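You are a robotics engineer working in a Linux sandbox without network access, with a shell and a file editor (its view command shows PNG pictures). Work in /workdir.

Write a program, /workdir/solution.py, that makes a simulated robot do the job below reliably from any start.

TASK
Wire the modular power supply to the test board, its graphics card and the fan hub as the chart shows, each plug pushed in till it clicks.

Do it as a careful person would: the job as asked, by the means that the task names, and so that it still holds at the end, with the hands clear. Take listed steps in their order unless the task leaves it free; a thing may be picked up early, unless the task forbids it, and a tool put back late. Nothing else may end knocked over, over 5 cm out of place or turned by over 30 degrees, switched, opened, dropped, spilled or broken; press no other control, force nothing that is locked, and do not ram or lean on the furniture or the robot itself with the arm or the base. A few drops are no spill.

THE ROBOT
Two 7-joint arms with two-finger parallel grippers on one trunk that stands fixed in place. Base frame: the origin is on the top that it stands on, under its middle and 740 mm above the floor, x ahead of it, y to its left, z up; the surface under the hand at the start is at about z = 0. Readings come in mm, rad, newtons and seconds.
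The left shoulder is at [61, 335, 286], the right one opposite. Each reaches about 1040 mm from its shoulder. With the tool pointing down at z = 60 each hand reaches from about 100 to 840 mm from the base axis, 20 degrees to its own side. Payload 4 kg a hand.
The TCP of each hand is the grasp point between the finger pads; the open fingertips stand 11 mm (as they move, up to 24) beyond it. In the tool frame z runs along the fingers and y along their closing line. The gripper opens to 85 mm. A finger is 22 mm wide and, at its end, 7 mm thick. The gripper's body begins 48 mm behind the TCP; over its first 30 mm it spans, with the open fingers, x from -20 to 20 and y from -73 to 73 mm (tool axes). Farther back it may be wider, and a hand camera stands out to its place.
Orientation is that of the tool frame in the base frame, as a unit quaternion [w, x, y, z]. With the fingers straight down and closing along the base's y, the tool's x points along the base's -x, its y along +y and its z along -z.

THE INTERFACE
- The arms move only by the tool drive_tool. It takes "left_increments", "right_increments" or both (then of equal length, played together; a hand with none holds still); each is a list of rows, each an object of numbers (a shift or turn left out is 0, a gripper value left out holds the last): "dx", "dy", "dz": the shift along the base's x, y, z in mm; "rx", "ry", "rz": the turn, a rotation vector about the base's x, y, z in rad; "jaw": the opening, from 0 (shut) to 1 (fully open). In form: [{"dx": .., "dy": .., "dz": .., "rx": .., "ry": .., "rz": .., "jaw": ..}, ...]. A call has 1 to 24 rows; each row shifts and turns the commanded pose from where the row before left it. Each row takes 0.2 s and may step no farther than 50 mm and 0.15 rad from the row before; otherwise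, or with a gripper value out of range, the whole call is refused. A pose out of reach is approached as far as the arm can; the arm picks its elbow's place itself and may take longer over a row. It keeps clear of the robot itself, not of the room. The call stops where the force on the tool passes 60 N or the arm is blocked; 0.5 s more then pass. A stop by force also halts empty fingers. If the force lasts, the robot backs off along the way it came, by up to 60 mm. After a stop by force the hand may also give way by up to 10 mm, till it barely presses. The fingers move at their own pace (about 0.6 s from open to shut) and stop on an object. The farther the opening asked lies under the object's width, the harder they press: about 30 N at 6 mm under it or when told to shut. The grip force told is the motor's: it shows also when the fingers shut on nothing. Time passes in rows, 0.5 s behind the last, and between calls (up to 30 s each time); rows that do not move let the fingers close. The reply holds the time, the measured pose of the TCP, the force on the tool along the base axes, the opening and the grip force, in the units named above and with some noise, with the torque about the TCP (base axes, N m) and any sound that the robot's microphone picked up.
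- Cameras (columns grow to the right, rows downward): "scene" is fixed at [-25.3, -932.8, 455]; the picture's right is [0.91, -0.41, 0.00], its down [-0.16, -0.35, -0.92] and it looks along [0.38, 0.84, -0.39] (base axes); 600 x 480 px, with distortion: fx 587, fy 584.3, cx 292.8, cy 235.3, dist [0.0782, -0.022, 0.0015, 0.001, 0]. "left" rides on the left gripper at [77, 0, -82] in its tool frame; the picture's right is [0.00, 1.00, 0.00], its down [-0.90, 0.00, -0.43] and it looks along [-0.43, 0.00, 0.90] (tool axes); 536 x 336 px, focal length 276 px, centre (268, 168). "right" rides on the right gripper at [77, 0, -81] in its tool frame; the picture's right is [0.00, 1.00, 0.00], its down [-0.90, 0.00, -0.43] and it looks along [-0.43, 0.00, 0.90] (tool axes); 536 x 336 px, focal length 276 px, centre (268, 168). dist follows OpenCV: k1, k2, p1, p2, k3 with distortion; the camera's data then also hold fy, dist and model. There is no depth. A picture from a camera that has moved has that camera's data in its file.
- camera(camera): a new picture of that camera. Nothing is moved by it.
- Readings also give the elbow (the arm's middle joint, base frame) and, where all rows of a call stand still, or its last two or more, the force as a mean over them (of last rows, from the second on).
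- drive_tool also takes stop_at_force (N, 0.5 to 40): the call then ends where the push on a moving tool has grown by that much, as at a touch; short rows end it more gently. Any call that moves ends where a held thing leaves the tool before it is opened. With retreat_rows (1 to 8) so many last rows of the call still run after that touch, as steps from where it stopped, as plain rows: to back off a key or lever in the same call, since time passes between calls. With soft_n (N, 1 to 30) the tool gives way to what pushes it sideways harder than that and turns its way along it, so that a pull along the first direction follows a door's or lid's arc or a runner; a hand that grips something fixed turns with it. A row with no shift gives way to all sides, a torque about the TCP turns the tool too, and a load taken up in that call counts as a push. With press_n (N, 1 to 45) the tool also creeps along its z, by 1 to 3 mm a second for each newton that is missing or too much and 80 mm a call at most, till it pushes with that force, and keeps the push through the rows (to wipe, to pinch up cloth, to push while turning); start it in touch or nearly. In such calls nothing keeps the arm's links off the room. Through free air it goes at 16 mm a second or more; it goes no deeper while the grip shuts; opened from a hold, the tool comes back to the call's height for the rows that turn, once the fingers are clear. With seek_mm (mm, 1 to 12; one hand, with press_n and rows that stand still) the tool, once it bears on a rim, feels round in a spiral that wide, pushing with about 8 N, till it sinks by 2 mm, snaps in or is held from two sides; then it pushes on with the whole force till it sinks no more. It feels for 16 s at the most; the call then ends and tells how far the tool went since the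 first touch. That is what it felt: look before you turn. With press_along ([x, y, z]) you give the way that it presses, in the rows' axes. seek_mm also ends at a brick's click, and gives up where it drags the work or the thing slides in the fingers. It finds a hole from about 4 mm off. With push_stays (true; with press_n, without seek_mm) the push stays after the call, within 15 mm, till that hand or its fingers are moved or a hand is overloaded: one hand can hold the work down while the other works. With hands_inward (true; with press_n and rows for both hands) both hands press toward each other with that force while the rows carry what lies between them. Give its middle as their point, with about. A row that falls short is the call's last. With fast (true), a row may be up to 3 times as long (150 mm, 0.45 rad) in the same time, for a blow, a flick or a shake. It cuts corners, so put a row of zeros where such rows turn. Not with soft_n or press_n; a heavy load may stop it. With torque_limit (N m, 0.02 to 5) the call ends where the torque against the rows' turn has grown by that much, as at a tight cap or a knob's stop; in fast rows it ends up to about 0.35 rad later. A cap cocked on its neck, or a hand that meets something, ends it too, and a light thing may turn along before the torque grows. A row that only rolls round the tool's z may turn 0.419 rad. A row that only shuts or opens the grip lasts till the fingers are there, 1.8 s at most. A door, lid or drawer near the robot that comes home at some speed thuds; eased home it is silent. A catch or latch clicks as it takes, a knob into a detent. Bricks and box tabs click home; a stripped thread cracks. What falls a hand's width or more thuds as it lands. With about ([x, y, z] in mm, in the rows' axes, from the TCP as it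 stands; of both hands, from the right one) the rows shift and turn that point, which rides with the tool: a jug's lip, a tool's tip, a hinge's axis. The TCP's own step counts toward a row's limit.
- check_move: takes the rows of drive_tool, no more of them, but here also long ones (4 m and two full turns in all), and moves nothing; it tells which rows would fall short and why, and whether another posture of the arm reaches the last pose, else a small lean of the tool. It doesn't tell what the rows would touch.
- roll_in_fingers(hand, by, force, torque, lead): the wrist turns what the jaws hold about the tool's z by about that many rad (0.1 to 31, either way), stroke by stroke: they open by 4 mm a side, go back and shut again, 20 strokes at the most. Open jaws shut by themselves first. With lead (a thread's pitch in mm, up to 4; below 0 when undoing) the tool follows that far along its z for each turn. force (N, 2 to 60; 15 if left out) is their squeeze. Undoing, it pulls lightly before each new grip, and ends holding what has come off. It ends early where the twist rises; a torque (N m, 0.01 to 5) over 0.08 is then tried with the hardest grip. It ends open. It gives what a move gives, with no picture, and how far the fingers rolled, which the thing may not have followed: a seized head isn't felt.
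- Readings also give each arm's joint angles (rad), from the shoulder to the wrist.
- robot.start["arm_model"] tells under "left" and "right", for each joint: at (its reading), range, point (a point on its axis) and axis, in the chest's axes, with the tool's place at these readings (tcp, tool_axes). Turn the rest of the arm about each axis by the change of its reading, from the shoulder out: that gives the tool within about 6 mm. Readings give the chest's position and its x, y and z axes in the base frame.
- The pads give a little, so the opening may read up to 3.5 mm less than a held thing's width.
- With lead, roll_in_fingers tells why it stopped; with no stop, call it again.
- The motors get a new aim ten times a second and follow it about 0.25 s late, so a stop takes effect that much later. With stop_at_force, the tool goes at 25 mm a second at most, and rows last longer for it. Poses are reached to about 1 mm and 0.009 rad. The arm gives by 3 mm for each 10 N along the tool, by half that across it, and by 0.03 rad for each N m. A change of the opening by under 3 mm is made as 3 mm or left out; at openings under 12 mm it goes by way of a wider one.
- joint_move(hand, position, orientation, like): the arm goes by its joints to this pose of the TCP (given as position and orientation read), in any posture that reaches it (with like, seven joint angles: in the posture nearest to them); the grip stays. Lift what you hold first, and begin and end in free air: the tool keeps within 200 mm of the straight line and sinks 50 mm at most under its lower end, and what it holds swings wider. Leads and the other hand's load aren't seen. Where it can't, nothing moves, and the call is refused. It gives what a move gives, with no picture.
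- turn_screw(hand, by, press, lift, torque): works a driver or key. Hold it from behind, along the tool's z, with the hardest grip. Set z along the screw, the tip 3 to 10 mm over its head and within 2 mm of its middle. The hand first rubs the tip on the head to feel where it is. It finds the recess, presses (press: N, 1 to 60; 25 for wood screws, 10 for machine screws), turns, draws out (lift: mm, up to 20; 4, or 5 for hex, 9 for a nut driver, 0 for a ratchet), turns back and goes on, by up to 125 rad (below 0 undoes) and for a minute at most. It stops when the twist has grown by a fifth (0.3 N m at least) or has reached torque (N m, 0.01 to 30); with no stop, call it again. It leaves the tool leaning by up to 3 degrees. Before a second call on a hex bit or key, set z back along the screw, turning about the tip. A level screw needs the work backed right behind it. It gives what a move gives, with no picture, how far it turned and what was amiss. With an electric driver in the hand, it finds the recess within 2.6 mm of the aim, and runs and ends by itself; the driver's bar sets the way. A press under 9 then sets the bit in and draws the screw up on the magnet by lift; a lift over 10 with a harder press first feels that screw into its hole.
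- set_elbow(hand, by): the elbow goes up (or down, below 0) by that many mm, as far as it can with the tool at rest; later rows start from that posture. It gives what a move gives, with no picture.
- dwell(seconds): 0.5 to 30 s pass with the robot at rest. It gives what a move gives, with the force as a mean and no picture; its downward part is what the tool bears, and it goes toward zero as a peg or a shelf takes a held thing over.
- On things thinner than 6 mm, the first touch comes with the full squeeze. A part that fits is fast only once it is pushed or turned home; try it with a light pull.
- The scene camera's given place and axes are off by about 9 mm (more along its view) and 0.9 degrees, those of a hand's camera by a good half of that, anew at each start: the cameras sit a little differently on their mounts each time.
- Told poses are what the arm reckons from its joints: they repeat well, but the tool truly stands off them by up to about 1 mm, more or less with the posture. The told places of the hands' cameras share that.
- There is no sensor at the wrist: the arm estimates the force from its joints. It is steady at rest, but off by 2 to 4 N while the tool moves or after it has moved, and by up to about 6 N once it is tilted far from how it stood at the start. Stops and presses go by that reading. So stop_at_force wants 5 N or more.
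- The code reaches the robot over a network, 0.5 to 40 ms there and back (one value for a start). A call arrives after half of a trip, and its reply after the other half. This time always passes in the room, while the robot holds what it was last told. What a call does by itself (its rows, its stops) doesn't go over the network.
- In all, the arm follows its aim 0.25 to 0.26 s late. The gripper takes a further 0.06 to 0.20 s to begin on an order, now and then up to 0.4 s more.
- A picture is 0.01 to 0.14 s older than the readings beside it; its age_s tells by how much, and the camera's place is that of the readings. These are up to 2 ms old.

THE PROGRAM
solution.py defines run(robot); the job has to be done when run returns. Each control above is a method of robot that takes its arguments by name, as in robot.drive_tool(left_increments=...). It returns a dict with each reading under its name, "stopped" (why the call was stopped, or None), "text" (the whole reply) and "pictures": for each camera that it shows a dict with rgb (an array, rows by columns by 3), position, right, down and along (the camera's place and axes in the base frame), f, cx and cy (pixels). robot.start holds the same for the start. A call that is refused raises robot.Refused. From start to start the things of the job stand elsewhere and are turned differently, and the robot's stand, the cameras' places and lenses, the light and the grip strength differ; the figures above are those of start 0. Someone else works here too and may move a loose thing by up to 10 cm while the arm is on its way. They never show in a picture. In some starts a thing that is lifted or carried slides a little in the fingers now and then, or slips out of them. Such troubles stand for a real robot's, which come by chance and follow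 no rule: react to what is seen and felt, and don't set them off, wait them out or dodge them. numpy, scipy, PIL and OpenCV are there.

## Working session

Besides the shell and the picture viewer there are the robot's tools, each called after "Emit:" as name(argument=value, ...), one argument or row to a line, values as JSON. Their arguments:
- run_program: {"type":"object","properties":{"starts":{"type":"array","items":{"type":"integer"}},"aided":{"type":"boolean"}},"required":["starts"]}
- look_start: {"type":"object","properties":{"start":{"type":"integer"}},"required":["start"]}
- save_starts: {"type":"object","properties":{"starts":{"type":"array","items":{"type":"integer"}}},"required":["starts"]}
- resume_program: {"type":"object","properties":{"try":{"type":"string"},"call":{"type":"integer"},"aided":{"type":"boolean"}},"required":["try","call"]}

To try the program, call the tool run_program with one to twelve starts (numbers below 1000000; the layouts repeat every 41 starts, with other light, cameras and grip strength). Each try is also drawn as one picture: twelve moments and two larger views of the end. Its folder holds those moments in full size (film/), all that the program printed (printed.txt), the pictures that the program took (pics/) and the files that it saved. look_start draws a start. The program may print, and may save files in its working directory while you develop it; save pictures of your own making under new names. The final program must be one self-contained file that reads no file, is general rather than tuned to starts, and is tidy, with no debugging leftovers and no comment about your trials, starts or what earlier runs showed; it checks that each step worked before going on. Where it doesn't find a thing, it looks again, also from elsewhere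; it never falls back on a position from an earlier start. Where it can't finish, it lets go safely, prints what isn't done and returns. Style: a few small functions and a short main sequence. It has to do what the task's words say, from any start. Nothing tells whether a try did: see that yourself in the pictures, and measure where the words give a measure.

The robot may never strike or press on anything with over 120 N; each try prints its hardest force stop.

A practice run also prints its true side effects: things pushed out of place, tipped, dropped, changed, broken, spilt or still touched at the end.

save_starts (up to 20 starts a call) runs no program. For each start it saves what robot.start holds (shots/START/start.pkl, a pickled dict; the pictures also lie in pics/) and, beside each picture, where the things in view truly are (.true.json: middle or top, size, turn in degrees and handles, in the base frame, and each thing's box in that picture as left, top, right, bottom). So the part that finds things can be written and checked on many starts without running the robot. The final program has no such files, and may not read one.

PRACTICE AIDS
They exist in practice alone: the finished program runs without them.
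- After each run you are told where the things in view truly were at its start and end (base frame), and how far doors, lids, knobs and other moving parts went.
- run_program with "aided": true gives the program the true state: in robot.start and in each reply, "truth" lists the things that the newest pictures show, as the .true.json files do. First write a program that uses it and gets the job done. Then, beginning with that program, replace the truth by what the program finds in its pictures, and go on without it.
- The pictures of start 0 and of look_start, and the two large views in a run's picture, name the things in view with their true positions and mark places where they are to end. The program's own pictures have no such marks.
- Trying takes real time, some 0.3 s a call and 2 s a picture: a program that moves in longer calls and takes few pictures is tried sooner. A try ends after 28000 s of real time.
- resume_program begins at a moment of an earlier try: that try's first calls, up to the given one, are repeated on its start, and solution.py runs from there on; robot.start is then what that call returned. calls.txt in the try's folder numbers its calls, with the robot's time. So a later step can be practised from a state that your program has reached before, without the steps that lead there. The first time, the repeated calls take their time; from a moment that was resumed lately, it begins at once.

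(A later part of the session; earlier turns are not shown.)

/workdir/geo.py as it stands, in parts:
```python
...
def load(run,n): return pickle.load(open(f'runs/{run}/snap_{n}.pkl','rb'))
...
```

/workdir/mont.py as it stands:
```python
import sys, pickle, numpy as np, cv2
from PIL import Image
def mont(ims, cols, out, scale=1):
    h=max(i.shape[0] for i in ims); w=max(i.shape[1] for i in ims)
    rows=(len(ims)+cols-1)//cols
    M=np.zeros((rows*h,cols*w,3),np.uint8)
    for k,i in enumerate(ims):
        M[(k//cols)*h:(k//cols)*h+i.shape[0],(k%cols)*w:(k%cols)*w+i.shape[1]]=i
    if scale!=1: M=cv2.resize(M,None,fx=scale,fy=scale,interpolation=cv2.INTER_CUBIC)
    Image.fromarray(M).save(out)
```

```bash
cd /workdir; cat $(ls -d runs/* | tail -1)/printed.txt | cut -c1-330
```

```text
travel left 6 0.5 [400. 280. 320.] [ 0.15  0.09  0.    1.72  0.    1.33 -0.15]
    jm left 1.7 [418.7, 209.4, 305.9] e [-0.3  0.2 -0.4] [-0.1 -0.3  0.1] F [2.2, 0.0, 1.4] T [0.06, 0.06, 0.16] w 85.3 0.0 ('dq', np.float64(0.04))  
    jm left 3.4 [399.4, 280.0, 319.8] e [-0.6  0.  -0.2] [-0.2 -0.1 -0.1] F [2.6, -1.0, 1.8] T [0.22, 0.11, 0.12] w 85.3 0.0 ('dq', np.float64(0.04))  
    jm left 5.6 [399.5, 279.7, 319.4] e [-0.5 -0.3 -0.6] [0.  0.2 0.1] F [1.1, -1.0, 1.4] T [0.14, -0.18, -0.02] w 85.3 0.1 ('dq', np.float64(0.01))  
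    jm left 7.8 [400.5, 279.9, 320.1] e [ 0.5 -0.1  0.1] [-0.   0.2 -0.1] F [0.9, 1.3, 0.2] T [-0.39, 0.05, 0.1] w 85.3 0.1 ('dq', np.float64(0.02))  
    jm left 10.1 [400.6, 280.4, 319.8] e [ 0.6  0.4 -0.2] [-0.2  0.2 -0.1] F [1.2, 0.0, 1.1] T [-0.08, 0.14, 0.2] w 85.3 0.0 ('dq', np.float64(0.05))  
    jm left 12.3 [400.3, 279.8, 320.0] e [ 0.3 -0.2  0. ] [-0.2 -0.1 -0.2] F [-0.1, -1.1, 2.3] T [-0.06, -0.02, 0.0] w 85.3 0.1 ('dq', np.float64(0.08))  
travel right 6 0.7 [ 400. -200.  320.] [-0.36  0.2  -0.88  1.67  0.16  1.35 -0.54]
    jm right 14.2 [439.5, -227.0, 317.4] e [-0.1  0.5  0. ] [-0.2 -0.  -0.1] F [0.9, 1.1, -0.7] T [-0.05, 0.1, -0.03] w 85.3 0.0 ('dq', np.float64(0.04))  
    jm right 16.3 [399.9, -200.0, 319.9] e [-0.1  0.  -0.1] [-0.1 -0.1 -0. ] F [-0.6, -0.2, 0.1] T [0.11, -0.14, 0.06] w 85.3 0.1 ('dq', np.float64(0.02))  
    jm right 18.5 [400.1, -200.0, 319.8] e [ 0.1  0.  -0.2] [-0.1  0.1 -0.2] F [0.7, 1.3, -0.5] T [-0.15, 0.04, 0.07] w 85.3 0.2 ('dq', np.float64(0.07))  
    jm right 20.7 [399.9, -200.2, 319.7] e [-0.1 -0.2 -0.3] [-0.1  0.1 -0.1] F [-0.3, 0.7, 0.4] T [-0.08, -0.04, -0.07] w 85.3 0.0 ('dq', np.float64(0.03))  
    jm right 22.9 [400.0, -199.5, 319.8] e [ 0.   0.5 -0.2] [-0.   0.1 -0.1] F [0.7, 1.2, 0.6] T [0.07, 0.13, 0.02] w 85.3 0.0 ('dq', np.float64(0.03))  
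    jm right 25.1 [400.2, -199.8, 319.6] e [ 0.2  0.2 -0.4] [-0.   0.1  0.1] F [0.7, 0.7, 1.1] T [0.04, 0.14, 0.03] w 85.3 0.0 ('dq', np.float64(0.05))  
    dr left 26.3 [400.3, 279.9, 319.9] e [ 0.3 -0.1 -0.1] [-0.2 -0.1 -0.2] F [-0.1, -1.1, 2.2] T [-0.05, -0.01, 0.0] w 33.5 0.1   
travel left 3 0.3 [382. 220.  85.] [ 0.33  0.45  0.    2.17  0.    0.53 -0.52]
    jm left 27.7 [390.6, 249.2, 247.3] e [-0.6 -0.9 -0.2] [ 0.1 -0.2 -0.1] F [0.0, 0.9, 0.5] T [-0.17, -0.01, 0.17] w 33.5 0.0 ('dq', np.float64(0.04))  
    jm left 29.1 [382.1, 220.0, 175.1] e [ 0.  -0.3  0. ] [ 0.2  0.1 -0.1] F [1.1, 0.7, 1.0] T [-0.22, 0.14, 0.13] w 33.5 0.0 ('dq', np.float64(0.03))  
    jm left 30.7 [381.8, 220.3, 84.4] e [-0.3  0.  -0.7] [ 0.2  0.1 -0.1] F [2.9, 0.1, 1.4] T [-0.08, 0.38, 0.25] w 33.5 0.1 ('dq', np.float64(0.02))  
    dr left 31.8 [382.2, 220.4, 24.9] e [ 0.1  0.1 -0.2] [ 0.2  0.1 -0.1] F [1.8, -1.0, 1.8] T [0.06, 0.16, 0.22] w 33.5 0.1   
    dr left 33.0 [382.1, 220.2, 25.1] e [ 0.  -0.1  0. ] [ 0.2  0.1 -0.1] F [1.8, -0.6, 2.1] T [-0.01, 0.19, 0.19] w 15.9 40.2   
TRUTH [([350.0, 267.0, 7.0], -79.0, 90, [0.0, 14.0]), ([360.0, 216.0, 7.0], -79.0, 90, [0.0, 14.0])]
    dr left 33.9 [381.7, 220.2, 66.1] e [-0.4 -0.1  1. ] [ 0.1  0.  -0.1] F [-0.2, 0.1, -0.2] T [-0.07, -0.09, -0.02] w 15.9 41.1   
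travel left 3 0.6 [348. 252. 135.] [-0.34  0.6   0.    2.06 -0.65  1.14 -0.4 ]
    jm left 35.5 [370.4, 230.9, 89.5] e [-0.1 -0.   0.5] [-0.  -0.  -0.2] F [1.5, -1.0, 0.6] T [0.14, 0.07, -0.08] w 15.9 41.0 ('dq', np.float64(0.02))  
    jm left 36.9 [359.7, 241.8, 112.0] e [0.4 0.2 0.2] [-0. -0.  0.] F [1.8, -1.5, 2.3] T [0.18, -0.02, -0.21] w 15.9 40.9 ('dq', np.float64(0.01))  
    jm left 38.2 [348.1, 252.5, 134.8] e [-0.   0.2  0.1] [-0.1  0.1 -0.2] F [1.8, -0.9, 2.6] T [0.48, -0.19, -0.37] w 15.9 41.1 ('dq', np.float64(0.01))  
TRUTH [([344.0, 277.0, 10.0], 60.0, 88, [0.0, 20.0]), ([338.0, 225.0, 137.0], -20.0, 47, [120.0, 155.0])]
    dr right 39.3 [400.3, -199.8, 319.7] e [ 0.3  0.2 -0.3] [-0.   0.1  0.1] F [0.8, 0.8, 1.1] T [0.02, 0.17, 0.02] w 40.5 0.0   
travel right 4 0.9 [319. 173. 233.] [ 0.79  0.34 -0.28  2.07  0.98 -0.06 -0.8 ]
    jm right 40.6 [365.1, -124.6, 309.4] e [-0.   0.3 -0.5] [-0.1  0.2 -0.2] F [0.5, 0.9, -0.3] T [-0.09, 0.01, 0.08] w 40.5 0.0 ('dq', np.float64(0.04))  
    jm right 42.3 [329.9, -49.9, 299.6] e [-0.1  0.1 -0.4] [ 0.1  0.  -0.1] F [0.0, 0.3, 0.3] T [-0.06, -0.05, 0.11] w 40.5 0.0 ('dq', np.float64(0.02))  
    jm right 44.7 [324.7, 61.8, 266.3] e [ 0.   0.2 -0.1] [-0.2 -0.1  0.2] F [0.0, 1.5, 0.6] T [-0.22, 0.03, 0.08] w 40.5 0.1 ('dq', np.float64(0.03))  
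    jm right 47.6 [319.3, 173.6, 232.4] e [-0.   0.4 -0.5] [-0.1 -0.1 -0.1] F [-0.2, 1.2, 0.8] T [-0.27, 0.05, 0.08] w 40.5 0.0 ('dq', np.float64(0.18))  
TRUTH [([344.0, 277.0, 10.0], 60.0, 88, [0.0, 20.0]), ([338.0, 225.0, 137.0], -21.0, 47, [120.0, 155.0])]
travel right 1 0.2 [328. 196. 187.] [ 1.03  0.47  0.    2.05  0.73 -0.2  -0.58]
    jm right 49.1 [327.7, 196.6, 187.0] e [-0.1  0.1  0.1] [-0.2  0.1  0.1] F [-1.4, 2.0, 0.7] T [-0.23, -0.16, -0.16] w 40.5 0.0 ('dq', np.float64(0.04))  
    dr right 50.0 [330.5, 203.5, 158.6] e [ 0.3  0.4 -0. ] [-0.3  0.   0.1] F [-0.6, 0.5, 0.9] T [-0.14, -0.09, 0.11] w 40.5 0.0   
    dr right 51.4 [334.1, 213.5, 148.1] e [0.3 0.4 0.1] [-0.3  0.   0.1] F [-0.2, 0.7, 0.6] T [-0.19, 0.02, 0.15] w 40.5 0.2   
TRUTH [([344.0, 277.0, 10.0], 60.0, 88, [0.0, 20.0]), ([338.0, 225.0, 137.0], -21.0, 47, [120.0, 155.0])]
    dr right 52.5 [333.7, 213.6, 148.1] e [-0.1  0.5  0.1] [-0.2  0.1  0.1] F [-1.5, 1.1, 0.9] T [-0.25, -0.04, 0.13] w 18.9 40.6   
    dr left 53.6 [348.3, 252.2, 134.8] e [ 0.2 -0.1  0.1] [-0.  -0.  -0.3] F [1.7, -0.6, 2.7] T [0.35, -0.15, -0.3] w 39.7 0.0   
    dr left 54.5 [359.2, 282.9, 138.4] e [0.2 0.7 0.2] [-0.  -0.1 -0.1] F [0.5, -2.8, 2.9] T [0.52, -0.32, -0.15] w 39.7 0.1   
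TRUTH [([344.0, 277.0, 10.0], 60.0, 88, [0.0, 20.0]), ([339.0, 225.0, 137.0], -20.0, 48, [120.0, 155.0])]
travel left 3 0.3 [400. 380. 250.] [-0.15  0.15 -0.    1.89  0.    1.1   0.15]
    jm left 56.0 [372.6, 315.1, 176.2] e [-0.2 -0.2  0.6] [-0.1 -0.   0. ] F [1.4, -2.1, 1.5] T [0.14, -0.11, -0.14] w 39.7 0.0 ('dq', np.float64(0.0))  
    jm left 57.2 [386.1, 347.7, 213.0] e [-0.3  0.1  0.2] [-0.2  0.   0.1] F [1.8, -1.7, 0.5] T [-0.02, -0.13, -0.15] w 39.7 0.0 ('dq', np.float64(0.01))  
    jm left 58.7 [400.5, 379.5, 250.2] e [ 0.5 -0.5  0.2] [-0.1  0.1  0.1] F [1.3, 0.5, 0.4] T [-0.22, 0.01, -0.09] w 39.7 0.0 ('dq', np.float64(0.04))  
travel right 3 1.1 [463. 116. 158.] [ 0.77  0.81 -0.14  1.11  0.11  1.22 -0.9 ]
    jm right 61.0 [376.7, 180.9, 151.1] e [-0.2 -0.  -0.3] [-0.  -0.1 -0.1] F [-0.5, 2.3, 0.7] T [-0.31, -0.06, -0.02] w 18.9 41.0 ('dq', np.float64(0.03))  
    jm right 63.2 [420.0, 148.4, 155.4] e [ 0.2 -0.1  0.4] [ 0.2 -0.2 -0. ] F [-0.9, 1.2, -0.6] T [-0.2, -0.14, -0.03] w 18.9 40.2 ('dq', np.float64(0.01))  
    jm right 65.4 [462.9, 116.2, 158.3] e [ 0.3  0.2 -0.2] [-0.1  0.  -0.1] F [-0.8, 0.6, -1.3] T [0.07, -0.1, -0.05] w 18.9 40.5 ('dq', np.float64(0.01))  
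TRUTH [([348.0, 274.0, 14.0], -22.0, 75, [-2.0, 30.0]), ([465.0, 116.0, 141.0], -90.0, 3, [122.0, 160.0])]
travel right 1 0.4 [463. 116.  88.] [ 0.77  0.89 -0.13  1.19  0.12  1.06 -0.91]
    jm right 66.6 [462.4, 115.8, 88.1] e [-0.2 -0.2 -0.4] [ 0.  -0.1 -0.1] F [0.7, 0.0, 0.3] T [0.15, 0.01, -0.07] w 18.9 40.8 ('dq', np.float64(0.0))  
TRUTH [([353.0, 271.0, 12.0], -31.0, 74, [-2.0, 25.0]), ([465.0, 115.0, 71.0], -90.0, 3, [52.0, 90.0])]
    dr right 67.3 [462.8, 116.3, 71.2] e [ 0.2  0.3 -0.3] [ 0.   0.  -0.1] F [0.6, 0.8, 1.1] T [-0.03, 0.09, -0.13] w 18.9 40.9   
TRUTH [([354.0, 270.0, 11.0], -34.0, 73, [-2.0, 24.0]), ([465.0, 116.0, 54.0], -90.0, 3, [35.0, 73.0])]
    dr right 68.3 [462.6, 116.1, 71.1] e [ 0.   0.1 -0.4] [ 0.   0.  -0.1] F [0.5, 0.6, 0.9] T [0.01, 0.06, -0.13] w 18.9 40.9   
    dr right 70.8 [463.0, 116.3, 67.9] e [0. 0. 0.] [0. 0. 0.] F [0.0, -0.5, 0.9] T [0.08, 0.12, -0.12] w 18.9 40.6  stopped in row 10 (right hand): the force on the tool change 
TRUTH [([354.0, 270.0, 11.0], -34.0, 73, [-2.0, 23.0]), ([465.0, 116.0, 51.0], -90.0, 3, [32.0, 70.0])]
    dr right 73.3 [463.3, 116.0, 66.3] e [0. 0. 0.] [0. 0. 0.] F [-8.3, -10.1, 29.7] T [0.0, 0.14, 0.06] w 18.9 41.1   
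t: 73.3
left_position: [400.0, 380.1, 250.6]
left_orientation: [0.001, 1.0, 0.002, 0.0]
left_contact_force: [2.2, -0.2, 0.5]
left_mean force: [2.02, -0.22, 0.42]
left_ft_torque: [-0.08, 0.14, -0.07]
left_width: 39.7
left_gripper_force: 0.0
left_joint angles: [-0.188, 0.154, -0.042, 1.887, 0.005, 1.103, 0.141]
left_elbow: [122.0, 347.0, 701.9]
right_position: [463.3, 116.0, 66.3]
right_orientation: [0.0, 1.0, -0.001, 0.001]
right_contact_force: [-8.3, -10.1, 29.7]
right_mean force: [-6.96, -8.63, 25.23]
right_ft_torque: [0.0, 0.14, 0.06]
right_width: 18.9
right_gripper_force: 41.1
right_joint angles: [0.773, 0.923, -0.124, 1.208, 0.119, 1.016, -0.913]
right_elbow: [304.0, -100.0, 539.9]
right joints allow a turn about the tool's z of: [2.793, -4.538]
chest position: [-0.1, 0.0, 285.8]
chest axes: [[1.0, 0.0, 0.0004], [0.0, 1.0, 0.0001], [-0.0004, -0.0001, 1.0]]
TRUTH [([354.0, 270.0, 11.0], -34.0, 73, [-2.0, 23.0]), ([465.0, 116.0, 51.0], -90.0, 3, [32.0, 70.0])]
    dr right 74.9 [463.1, 116.0, 66.2] e [-0.2  0.  -0.1] [ 0.   0.1 -0. ] F [0.6, 0.3, 0.8] T [0.06, 0.01, 0.04] w 34.3 0.0   
    dr right 76.2 [462.5, 115.9, 128.7] e [ -0.6  -0.1 -17.5] [0.  0.  0.1] F [0.5, 0.6, -0.3] T [0.05, 0.14, -0.03] w 34.3 0.0   
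TRUTH [([353.0, 269.0, 10.0], -29.0, 84, [-1.0, 22.0]), ([453.0, 121.0, 47.0], -47.0, 56, [27.0, 66.0])]
```

```bash
cd /workdir; python3 -c "
from mont import *
from geo import *
ims=[load('007_start10',n)['pic']['rgb'] for n in ['pre','held','shown','far','mid','at','got','got_l','over','near','touch','after']]
mont(ims,3,'v/a.png',1.2)
ims=[load('007_start10',n)['pic']['rgb'] for n in ['s1','s2','s3']]
mont([i[50:400,:350] for i in ims],3,'v/b.png',1.8)
"
```

```text
(no output)
```

View /workdir/v/a.png

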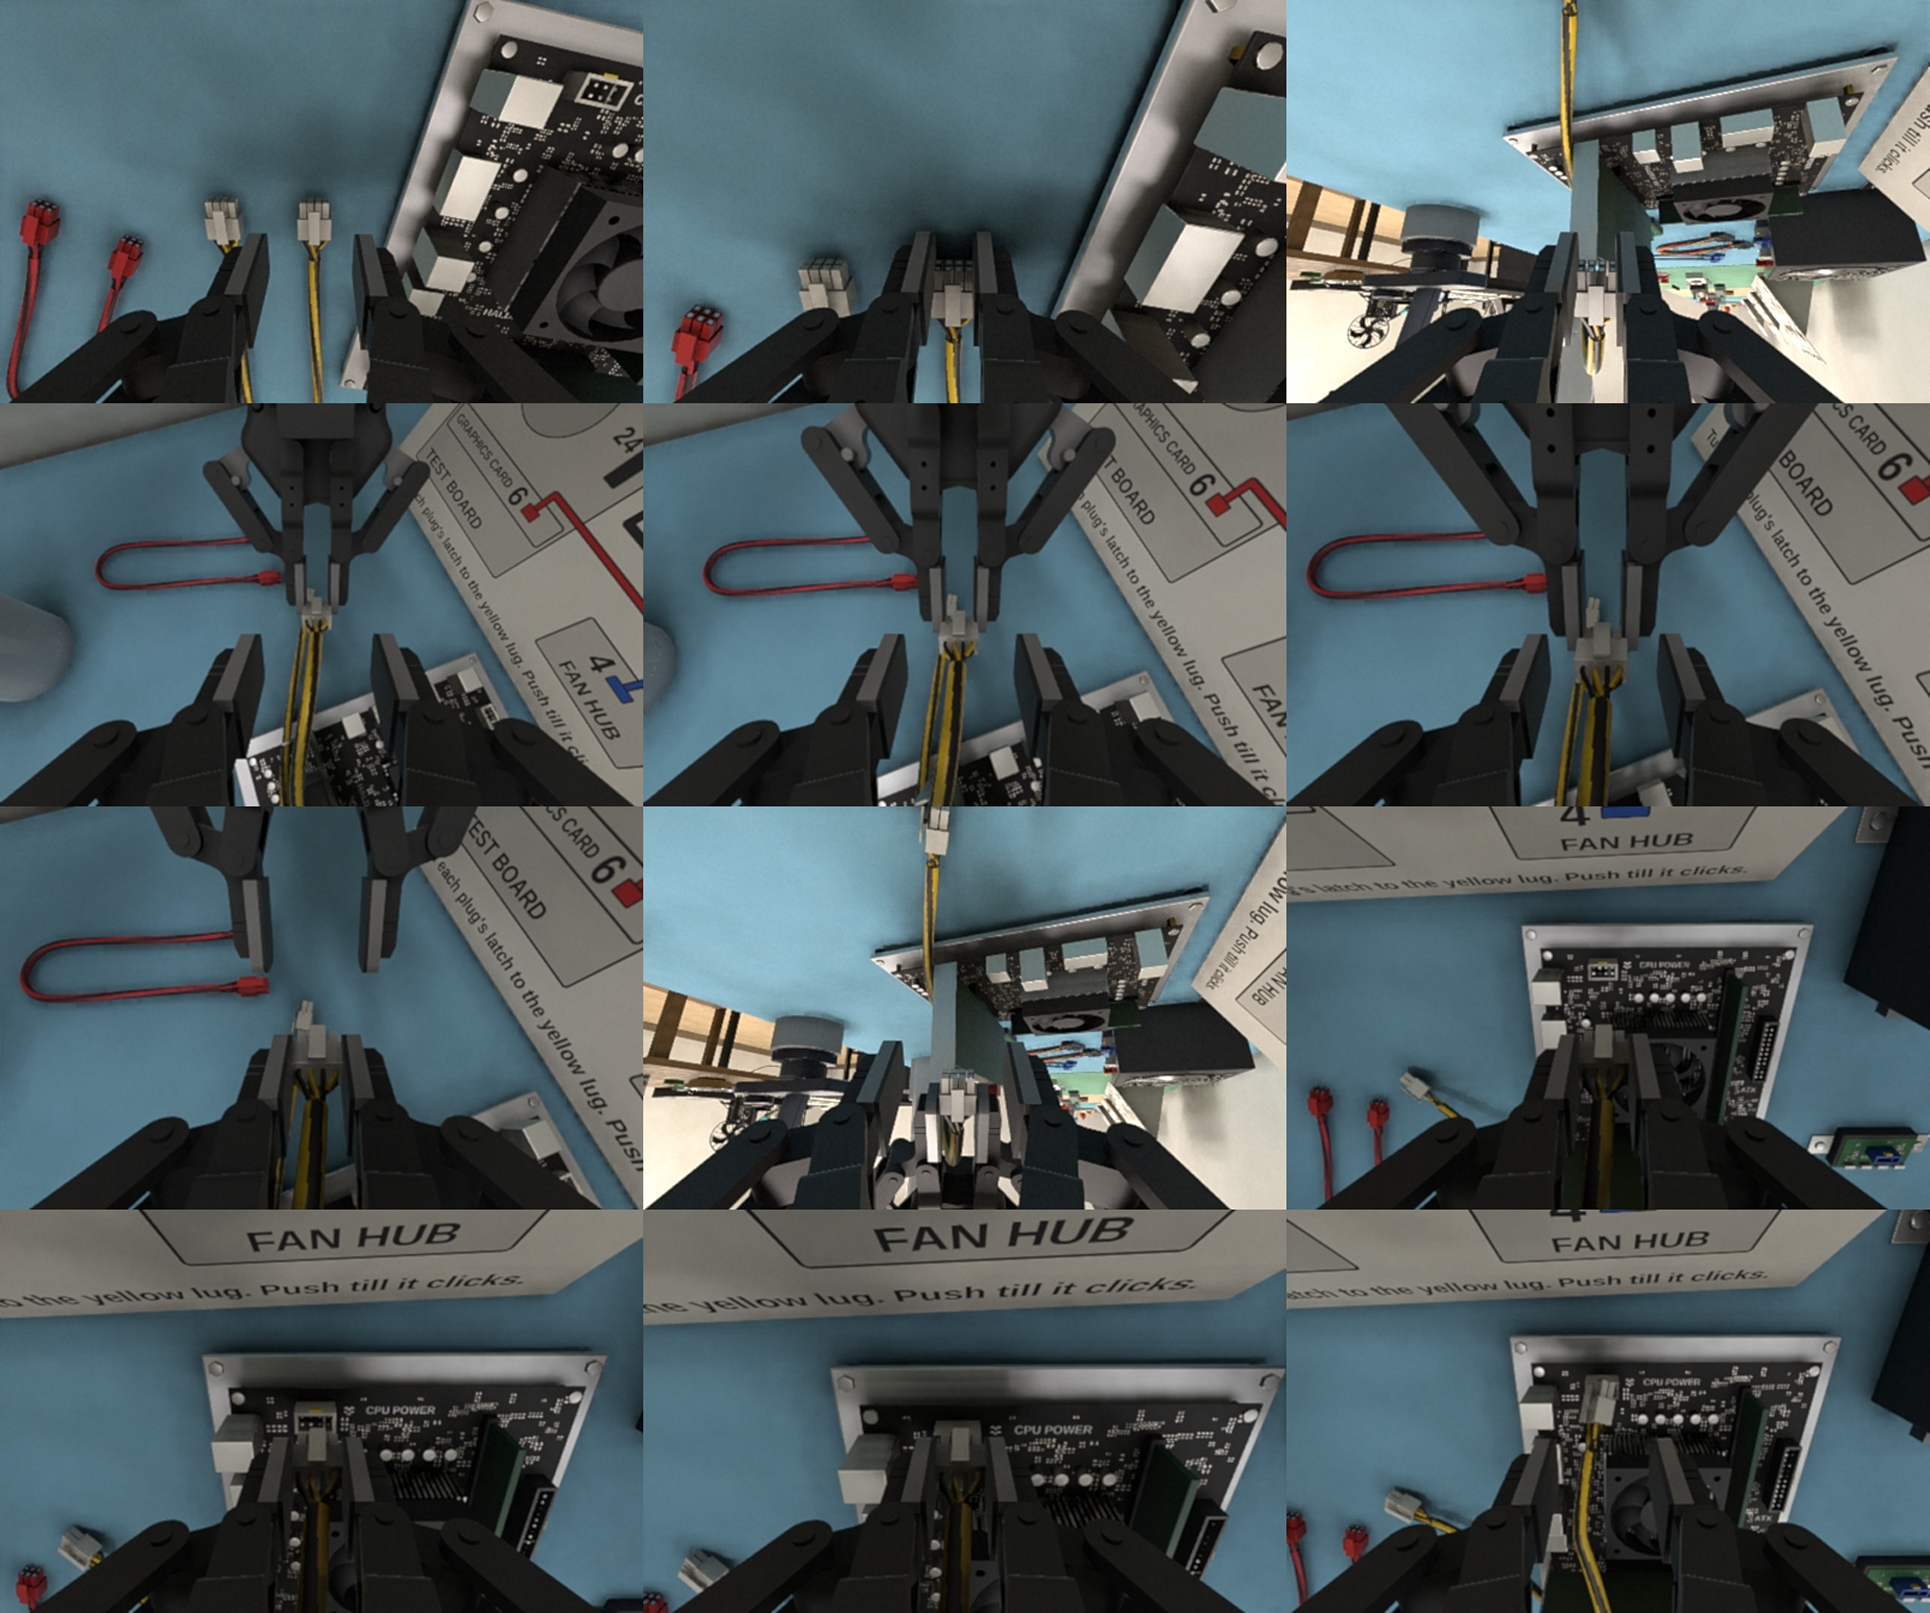

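View /workdir/v/b.png

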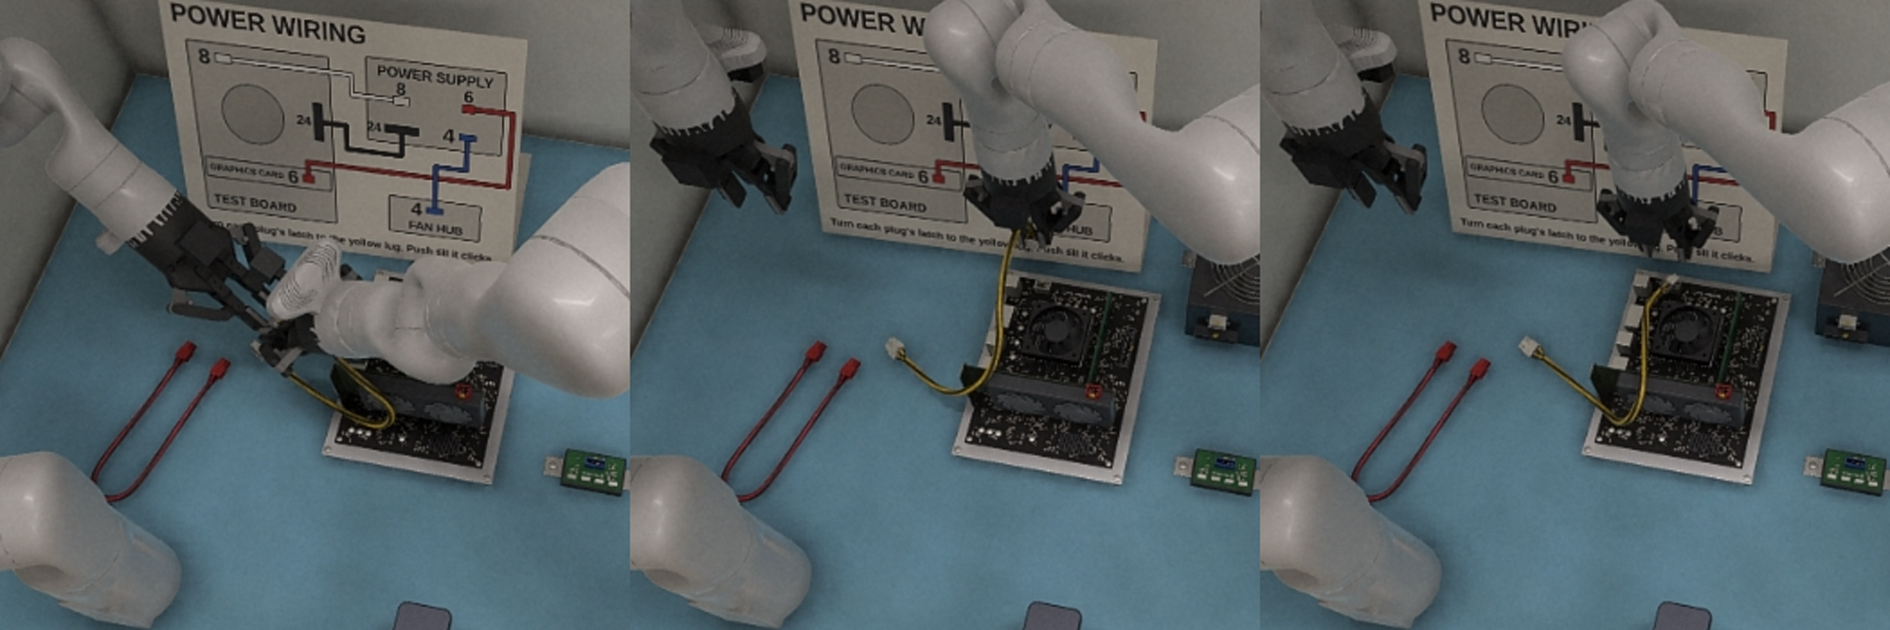

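```bash
cd /workdir && ls && cat motion.py && cat dbg.py && cat exp2.py && cat mk.sh
```

```text
base.py
cal1.py
cal10r.npy
dbg.py
exp1.py
exp2.py
geo.py
lay.py
layout.pkl
mk.sh
mont.py
motion.py
pics
runs
shots
solution.py
start0
survey1.py
survey2.py
v
import numpy as np, cv2, pickle
from scipy.spatial.transform import Rotation as Rot


def turn(axes, *degrees):
    return Rot.from_euler(axes, degrees if len(axes) > 1 else degrees[0], degrees=True).as_matrix()


def pose(place=(0, 0, 0), axes=np.eye(3)):
    T = np.eye(4)
    T[:3, :3], T[:3, 3] = axes, place
    return T


def apply(T, points):
    return np.asarray(points, float) @ T[:3, :3].T + T[:3, 3]


def unit(v):
    return v / np.linalg.norm(v, axis=-1, keepdims=True)


inv = np.linalg.inv
LIMITS = np.array([[-3.05, 3.05], [-2.19, 2.19], [-3.05, 3.05], [0.04, 2.53], [-3.05, 3.05], [-2.04, 2.04], [-3.05, 3.05]])
UPPER, FORE, HAND = 421.0, 314.5, 309.5
HAND_BALLS = np.array([[0, 0, -70, 25], [0, 45, -55, 22], [0, -45, -55, 22], [0, 0, -110, 40], [0, 0, -160, 46],
                       [0, 0, -230, 46], [0, 0, -310, 55], [83, 0, -94, 20], [55, 25, -160, 22], [55, -25, -160, 22]], float)
BLOCKS = np.array([[[443, -215, 0], [583, -67, 92]], [[280, -5, 0], [315, 190, 112]], [[230, -30, 0], [490, 178, 50]]], float)


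class Arm:
    def __init__(self, cell, name):
        self.cell, self.name = cell, name
        self.side = 1 if name == 'left' else -1
        self.shoulder = np.array([60., 330 * self.side, 286])
        self.aim = None

    def read(self, what):
        return np.array(self.cell.last[f'{self.name}_{what}'], float)

    @property
    def tool(self):
        return pose(self.read('position'), Rot.from_quat(np.roll(self.read('orientation'), -1)).as_matrix())

    def balls(self, T, elbows):
        wrist = apply(T, [0, 0, -HAND])
        links = [self.shoulder + (elbows - self.shoulder) * k for k in (0.3, 0.55, 0.8, 1)]
        links += [elbows + (wrist - elbows) * k for k in (0.3, 0.65)]
        hand = np.broadcast_to(apply(T, HAND_BALLS[:, :3]), (len(elbows), len(HAND_BALLS), 3))
        return np.concatenate([np.stack(links, 1), hand], 1), np.r_[55, 55, 60, 70, 50, 45, HAND_BALLS[:, 3]]

    def postures(self, T):
        wrist = apply(T, [0, 0, -HAND])
        span = np.linalg.norm(wrist - self.shoulder)
        way = (wrist - self.shoulder) / span
        near = np.clip((UPPER ** 2 - FORE ** 2 + span ** 2) / (2 * span), 0, UPPER - 1)
        up = unit(np.array([0, 0, 1.]) - way * way[2])
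        swing = np.radians(np.arange(-84, 85, 6))[:, None]
        elbows = self.shoulder + near * way + np.sqrt(UPPER ** 2 - near ** 2) * (np.cos(swing) * up + np.sin(swing) * np.cross(way, up))
        upper, fore = unit(elbows - self.shoulder), unit(wrist - elbows)
        hinge = unit(np.cross(upper, fore))
        first = Rot.from_matrix(np.stack([np.cross(hinge, upper), hinge, upper], -1)).as_euler('ZYZ')
        last = Rot.from_matrix(np.stack([np.cross(hinge, fore), hinge, fore], 1) @ T[:3, :3] @ np.diag([-1, -1, 1])).as_euler('ZYZ')
        bend = np.arccos(np.clip((upper * fore).sum(1), -1, 1))
        q = np.vstack([np.c_[first * [1, s, 1] + (s < 0) * np.array([np.pi, 0, np.pi]), bend, last * [1, w, 1] + (w < 0) * np.array([np.pi, 0, np.pi])]
                       for s in (1, -1) for w in (1, -1)])
        q = (q * [-self.side, 1, self.side, 1, self.side, 1, self.side] + np.pi) % (2 * np.pi) - np.pi
        return q, np.tile(elbows, (4, 1)), span

    def costs(self, T, other=None):
        q, elbows, span = self.postures(T)
        room = np.minimum(q - LIMITS[:, 0], LIMITS[:, 1] - q)
        cost = (np.clip(1 - room / 0.3, 0, None) ** 2 * 4 + (room < 0.06) * 100).sum(1) + (span > 722) * 100 + (707 - elbows[:, 2]) / 400
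        points, radii = self.balls(T, elbows)
        gaps = self.cell.clearance(points) - radii
        others, sizes = other if other is not None else self.cell.other(self).body()
        gaps = np.minimum(gaps, (np.linalg.norm(points[:, :, None] - others, axis=-1) - sizes).min(2) - radii)
        want = np.where(radii > 44, 60, 20)
        return q, cost + (np.clip(1 - gaps / want, 0, None) ** 2 * 6 + (gaps < 0) * 100).sum(1), elbows

    def body(self):
        points, radii = self.balls(self.tool, self.read('elbow')[None])
        return points[0], radii

    def plan(self, path, q0=None, other=None):
        last = (self.read('joint angles') if q0 is None else q0)[None]
        total, trail = np.zeros(1), []
        for T in path:
            q, cost, _ = self.costs(T, other)
            jump = np.abs(q[:, None] - last[None])
            through = total[None] + 0.3 * (jump ** 2).sum(2) + 100 * (jump.max(2) > 1.3)
            trail.append((q, through.argmin(1)))
            total, last = through.min(1) + cost, q
        k, chosen = total.argmin(), []
        for q, back in reversed(trail):
            chosen.insert(0, q[k])
            k = back[k]
        return total.min(), chosen

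    def travel(self, *goals):
        path = between(self.tool, *goals)
        cost, joints = self.plan(path)
        print('travel', self.name, len(path), round(cost, 1), goals[-1][:3, 3].round(0), joints[-1].round(2))
        for T, q in zip(path, joints):
            self.cell.last = self.cell.robot.joint_move(hand=self.name, position=T[:3, 3].tolist(), like=q.tolist(),
                                                        orientation=np.roll(Rot.from_matrix(T[:3, :3]).as_quat(), 1).tolist())
            self.aim = T
            self.log('jm', q)

    def log(self, what, q=None):
        r = self.cell.last; h = self.name; T = self.tool
        print('   ', what, h, r['t'], r[h + '_position'], 'e', (T[:3, 3] - self.aim[:3, 3]).round(1), np.degrees(Rot.from_matrix(T[:3, :3] @ self.aim[:3, :3].T).as_rotvec()).round(1),
              'F', r[h + '_contact_force'], 'T', r[h + '_ft_torque'], 'w', r[h + '_width'], r[h + '_gripper_force'], '' if q is None else ('dq', np.abs(q - self.read('joint angles')).max().round(2)),
              (r['stopped'] or '')[:60], {k: v for k, v in r.items() if not k.startswith(('left', 'right', 'chest', 'stopped')) and k not in ('t', 'text', 'pictures', 'truth')} or '')

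    def drive(self, rows, **options):
        self.cell.last = self.cell.robot.drive_tool(**{self.name + '_increments': rows}, **options)
        if self.cell.last['stopped'] or options.get('press_n'):
            self.aim = self.tool
        self.log('dr')
        return self.cell.last

    def shift(self, T, step=25., **options):
        move = np.r_[T[:3, 3] - self.aim[:3, 3], Rot.from_matrix(T[:3, :3] @ self.aim[:3, :3].T).as_rotvec()]
        n = int(np.clip(np.ceil(max(np.linalg.norm(move[:3]) / step, np.linalg.norm(move[3:]) / 0.1)), 1, 24))
        self.aim = T
        return self.drive([dict(zip(('dx', 'dy', 'dz', 'rx', 'ry', 'rz'), (move / n).tolist()))] * n, **options)

    def jaws(self, width):
        return self.drive([{'jaw': float(np.clip(width / 85, 0, 1))}])


def between(*poses):
    path = []
    for A, B in zip(poses, poses[1:]):
        move, spin = B[:3, 3] - A[:3, 3], Rot.from_matrix(B[:3, :3] @ A[:3, :3].T).as_rotvec()
        n = int(max(1, np.ceil(np.linalg.norm(move) / 140), np.ceil(np.linalg.norm(spin) / 0.6)))
        path += [pose(A[:3, 3] + move * k / n, Rot.from_rotvec(spin * k / n).as_matrix() @ A[:3, :3]) for k in range(1, n + 1)]
    return path


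class Cell:
    def __init__(self, robot):
        self.robot, self.last = robot, robot.start
        self.left, self.right = Arm(self, 'left'), Arm(self, 'right')
        self.left.aim, self.right.aim = self.left.tool, self.right.tool
        self.offset = np.zeros(3)

    def other(self, arm):
        return self.right if arm is self.left else self.left

    def clearance(self, points):
        p = points - self.offset
        x, y, z = np.moveaxis(p, -1, 0)
        gaps = [z, 740 - x, 585 - y, np.maximum.reduce([(495 + 0.55 * z - x) * 0.876, z - 268, -45 - y])]
        gaps += [np.linalg.norm(p - np.clip(p, low, high), axis=-1) for low, high in BLOCKS]
        mast = np.stack([40 - 0.35 * (np.clip(points[..., 2], 100, 700) - 100), 0 * y, np.minimum(points[..., 2], 700)], -1)
        return np.minimum.reduce(gaps + [np.linalg.norm(points - mast, axis=-1) - 45])


def tip(width):
    return 11 + 0.93 * (np.sqrt(57.15 ** 2 - (width / 2 - 4.8) ** 2) - 43)


def grip(a, u, theta, front, width):
    t = np.radians(theta)
    z, x = np.array([np.sin(t), 0, -np.cos(t)]), np.array([np.cos(t), 0, np.sin(t)]) * (1 if front else -1)
    return pose(np.array([a, 0, u]) - z * tip(width), np.stack([x, np.cross(z, x), z], 1))

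def snap(c, cam, name):
    r = c.robot.camera(camera=cam)
    pickle.dump(dict(pic=r['pictures'][cam], reading={k: v for k, v in c.last.items() if k != 'pictures'}, truth=r.get('truth')), open(f'snap_{name}.pkl', 'wb'))
    return r
def truth(r, key):
    T = [t for t in r.get('truth') or [] if key in t['name'] and 'plug' in t['name']]
    print('TRUTH', [(t['centre'], t['yaw'], t['tilt'], t['foot_top_z']) for t in T])
    return T
def lying(x, y, yaw):
    return pose([x, y, 5], turn('z', yaw + 90)) @ pose([9, 0, 0])
def up(T, dz): return pose([0, 0, dz]) @ T

FWD = turn('y', 180) @ turn('z', 180)
def run(robot):
    c = Cell(robot); L, R = c.left, c.right
    for a, y in ((L, 280), (R, -200)):
        yaws = [-a.side * k for k in (130, 60, 0)] if False else [a.side * k for k in (120, 60, 0)]
        best = min(([pose([400, y, 320], turn('z', s * k) @ FWD) for k in (120, 60, 0)] for s in (1, -1)), key=lambda g: a.plan(between(a.tool, *g))[0])
        a.travel(*best)
    A = lying(360, 216, -79); g1 = grip(13.5, -4, 0, True, 16)
    L.jaws(34)
    L.travel(up(A @ g1, 150), up(A @ g1, 60)); snap(c, 'left', 'pre')
    L.shift(A @ g1); L.jaws(0); truth(snap(c, 'left', 'held'), 'white')
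    L.shift(up(A @ g1, 40))
    H = pose([340, 230, 130], turn('ZY', 70, 45))
    L.travel(H @ g1); truth(snap(c, 'left', 'shown'), 'white')
    g2 = grip(-1.5, 0, 90, True, 19)
    R.jaws(40)
    R.travel(pose([330, -50, 300], turn('z', 30) @ FWD), H @ pose([-90, 0, 30]) @ g2); truth(snap(c, 'right', 'far'), 'white')
    R.travel(H @ pose([-40, 0, 15]) @ g2); snap(c, 'right', 'mid')
    R.shift(H @ pose([-15, 0, 0]) @ g2)
    R.shift(H @ g2, 5); truth(snap(c, 'right', 'at'), 'white'); snap(c, 'scene', 's1')
    R.jaws(0); L.jaws(40)
    L.shift(H @ pose([20, 0, 25]) @ g1); truth(snap(c, 'right', 'got'), 'white'); snap(c, 'left', 'got_l')
    L.travel(pose([400, 380, 250], turn('z', 0) @ FWD))
    S = pose([462.6, 116, 33], turn('y', 90))
    R.travel(up(S @ g2, 100)); truth(snap(c, 'right', 'over'), 'white'); snap(c, 'left', 'over_l'); snap(c, 'scene', 's2')
    R.travel(up(S @ g2, 30)); truth(snap(c, 'right', 'near'), 'white')
    R.shift(up(S @ g2, 13)); truth(snap(c, 'right', 'near2'), 'white')
    R.drive([{}] * 2)
    R.drive([{'dz': -1}] * 12, stop_at_force=8); truth(snap(c, 'right', 'touch'), 'white')
    r = R.drive([{}] * 10, press_n=30); print(r['text']); truth(snap(c, 'right', 'in'), 'white')
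    R.jaws(34); R.shift(up(R.tool, 80)); truth(snap(c, 'right', 'after'), 'white'); snap(c, 'scene', 's3')
#!/bin/bash
cat "$@" > solution.py
```

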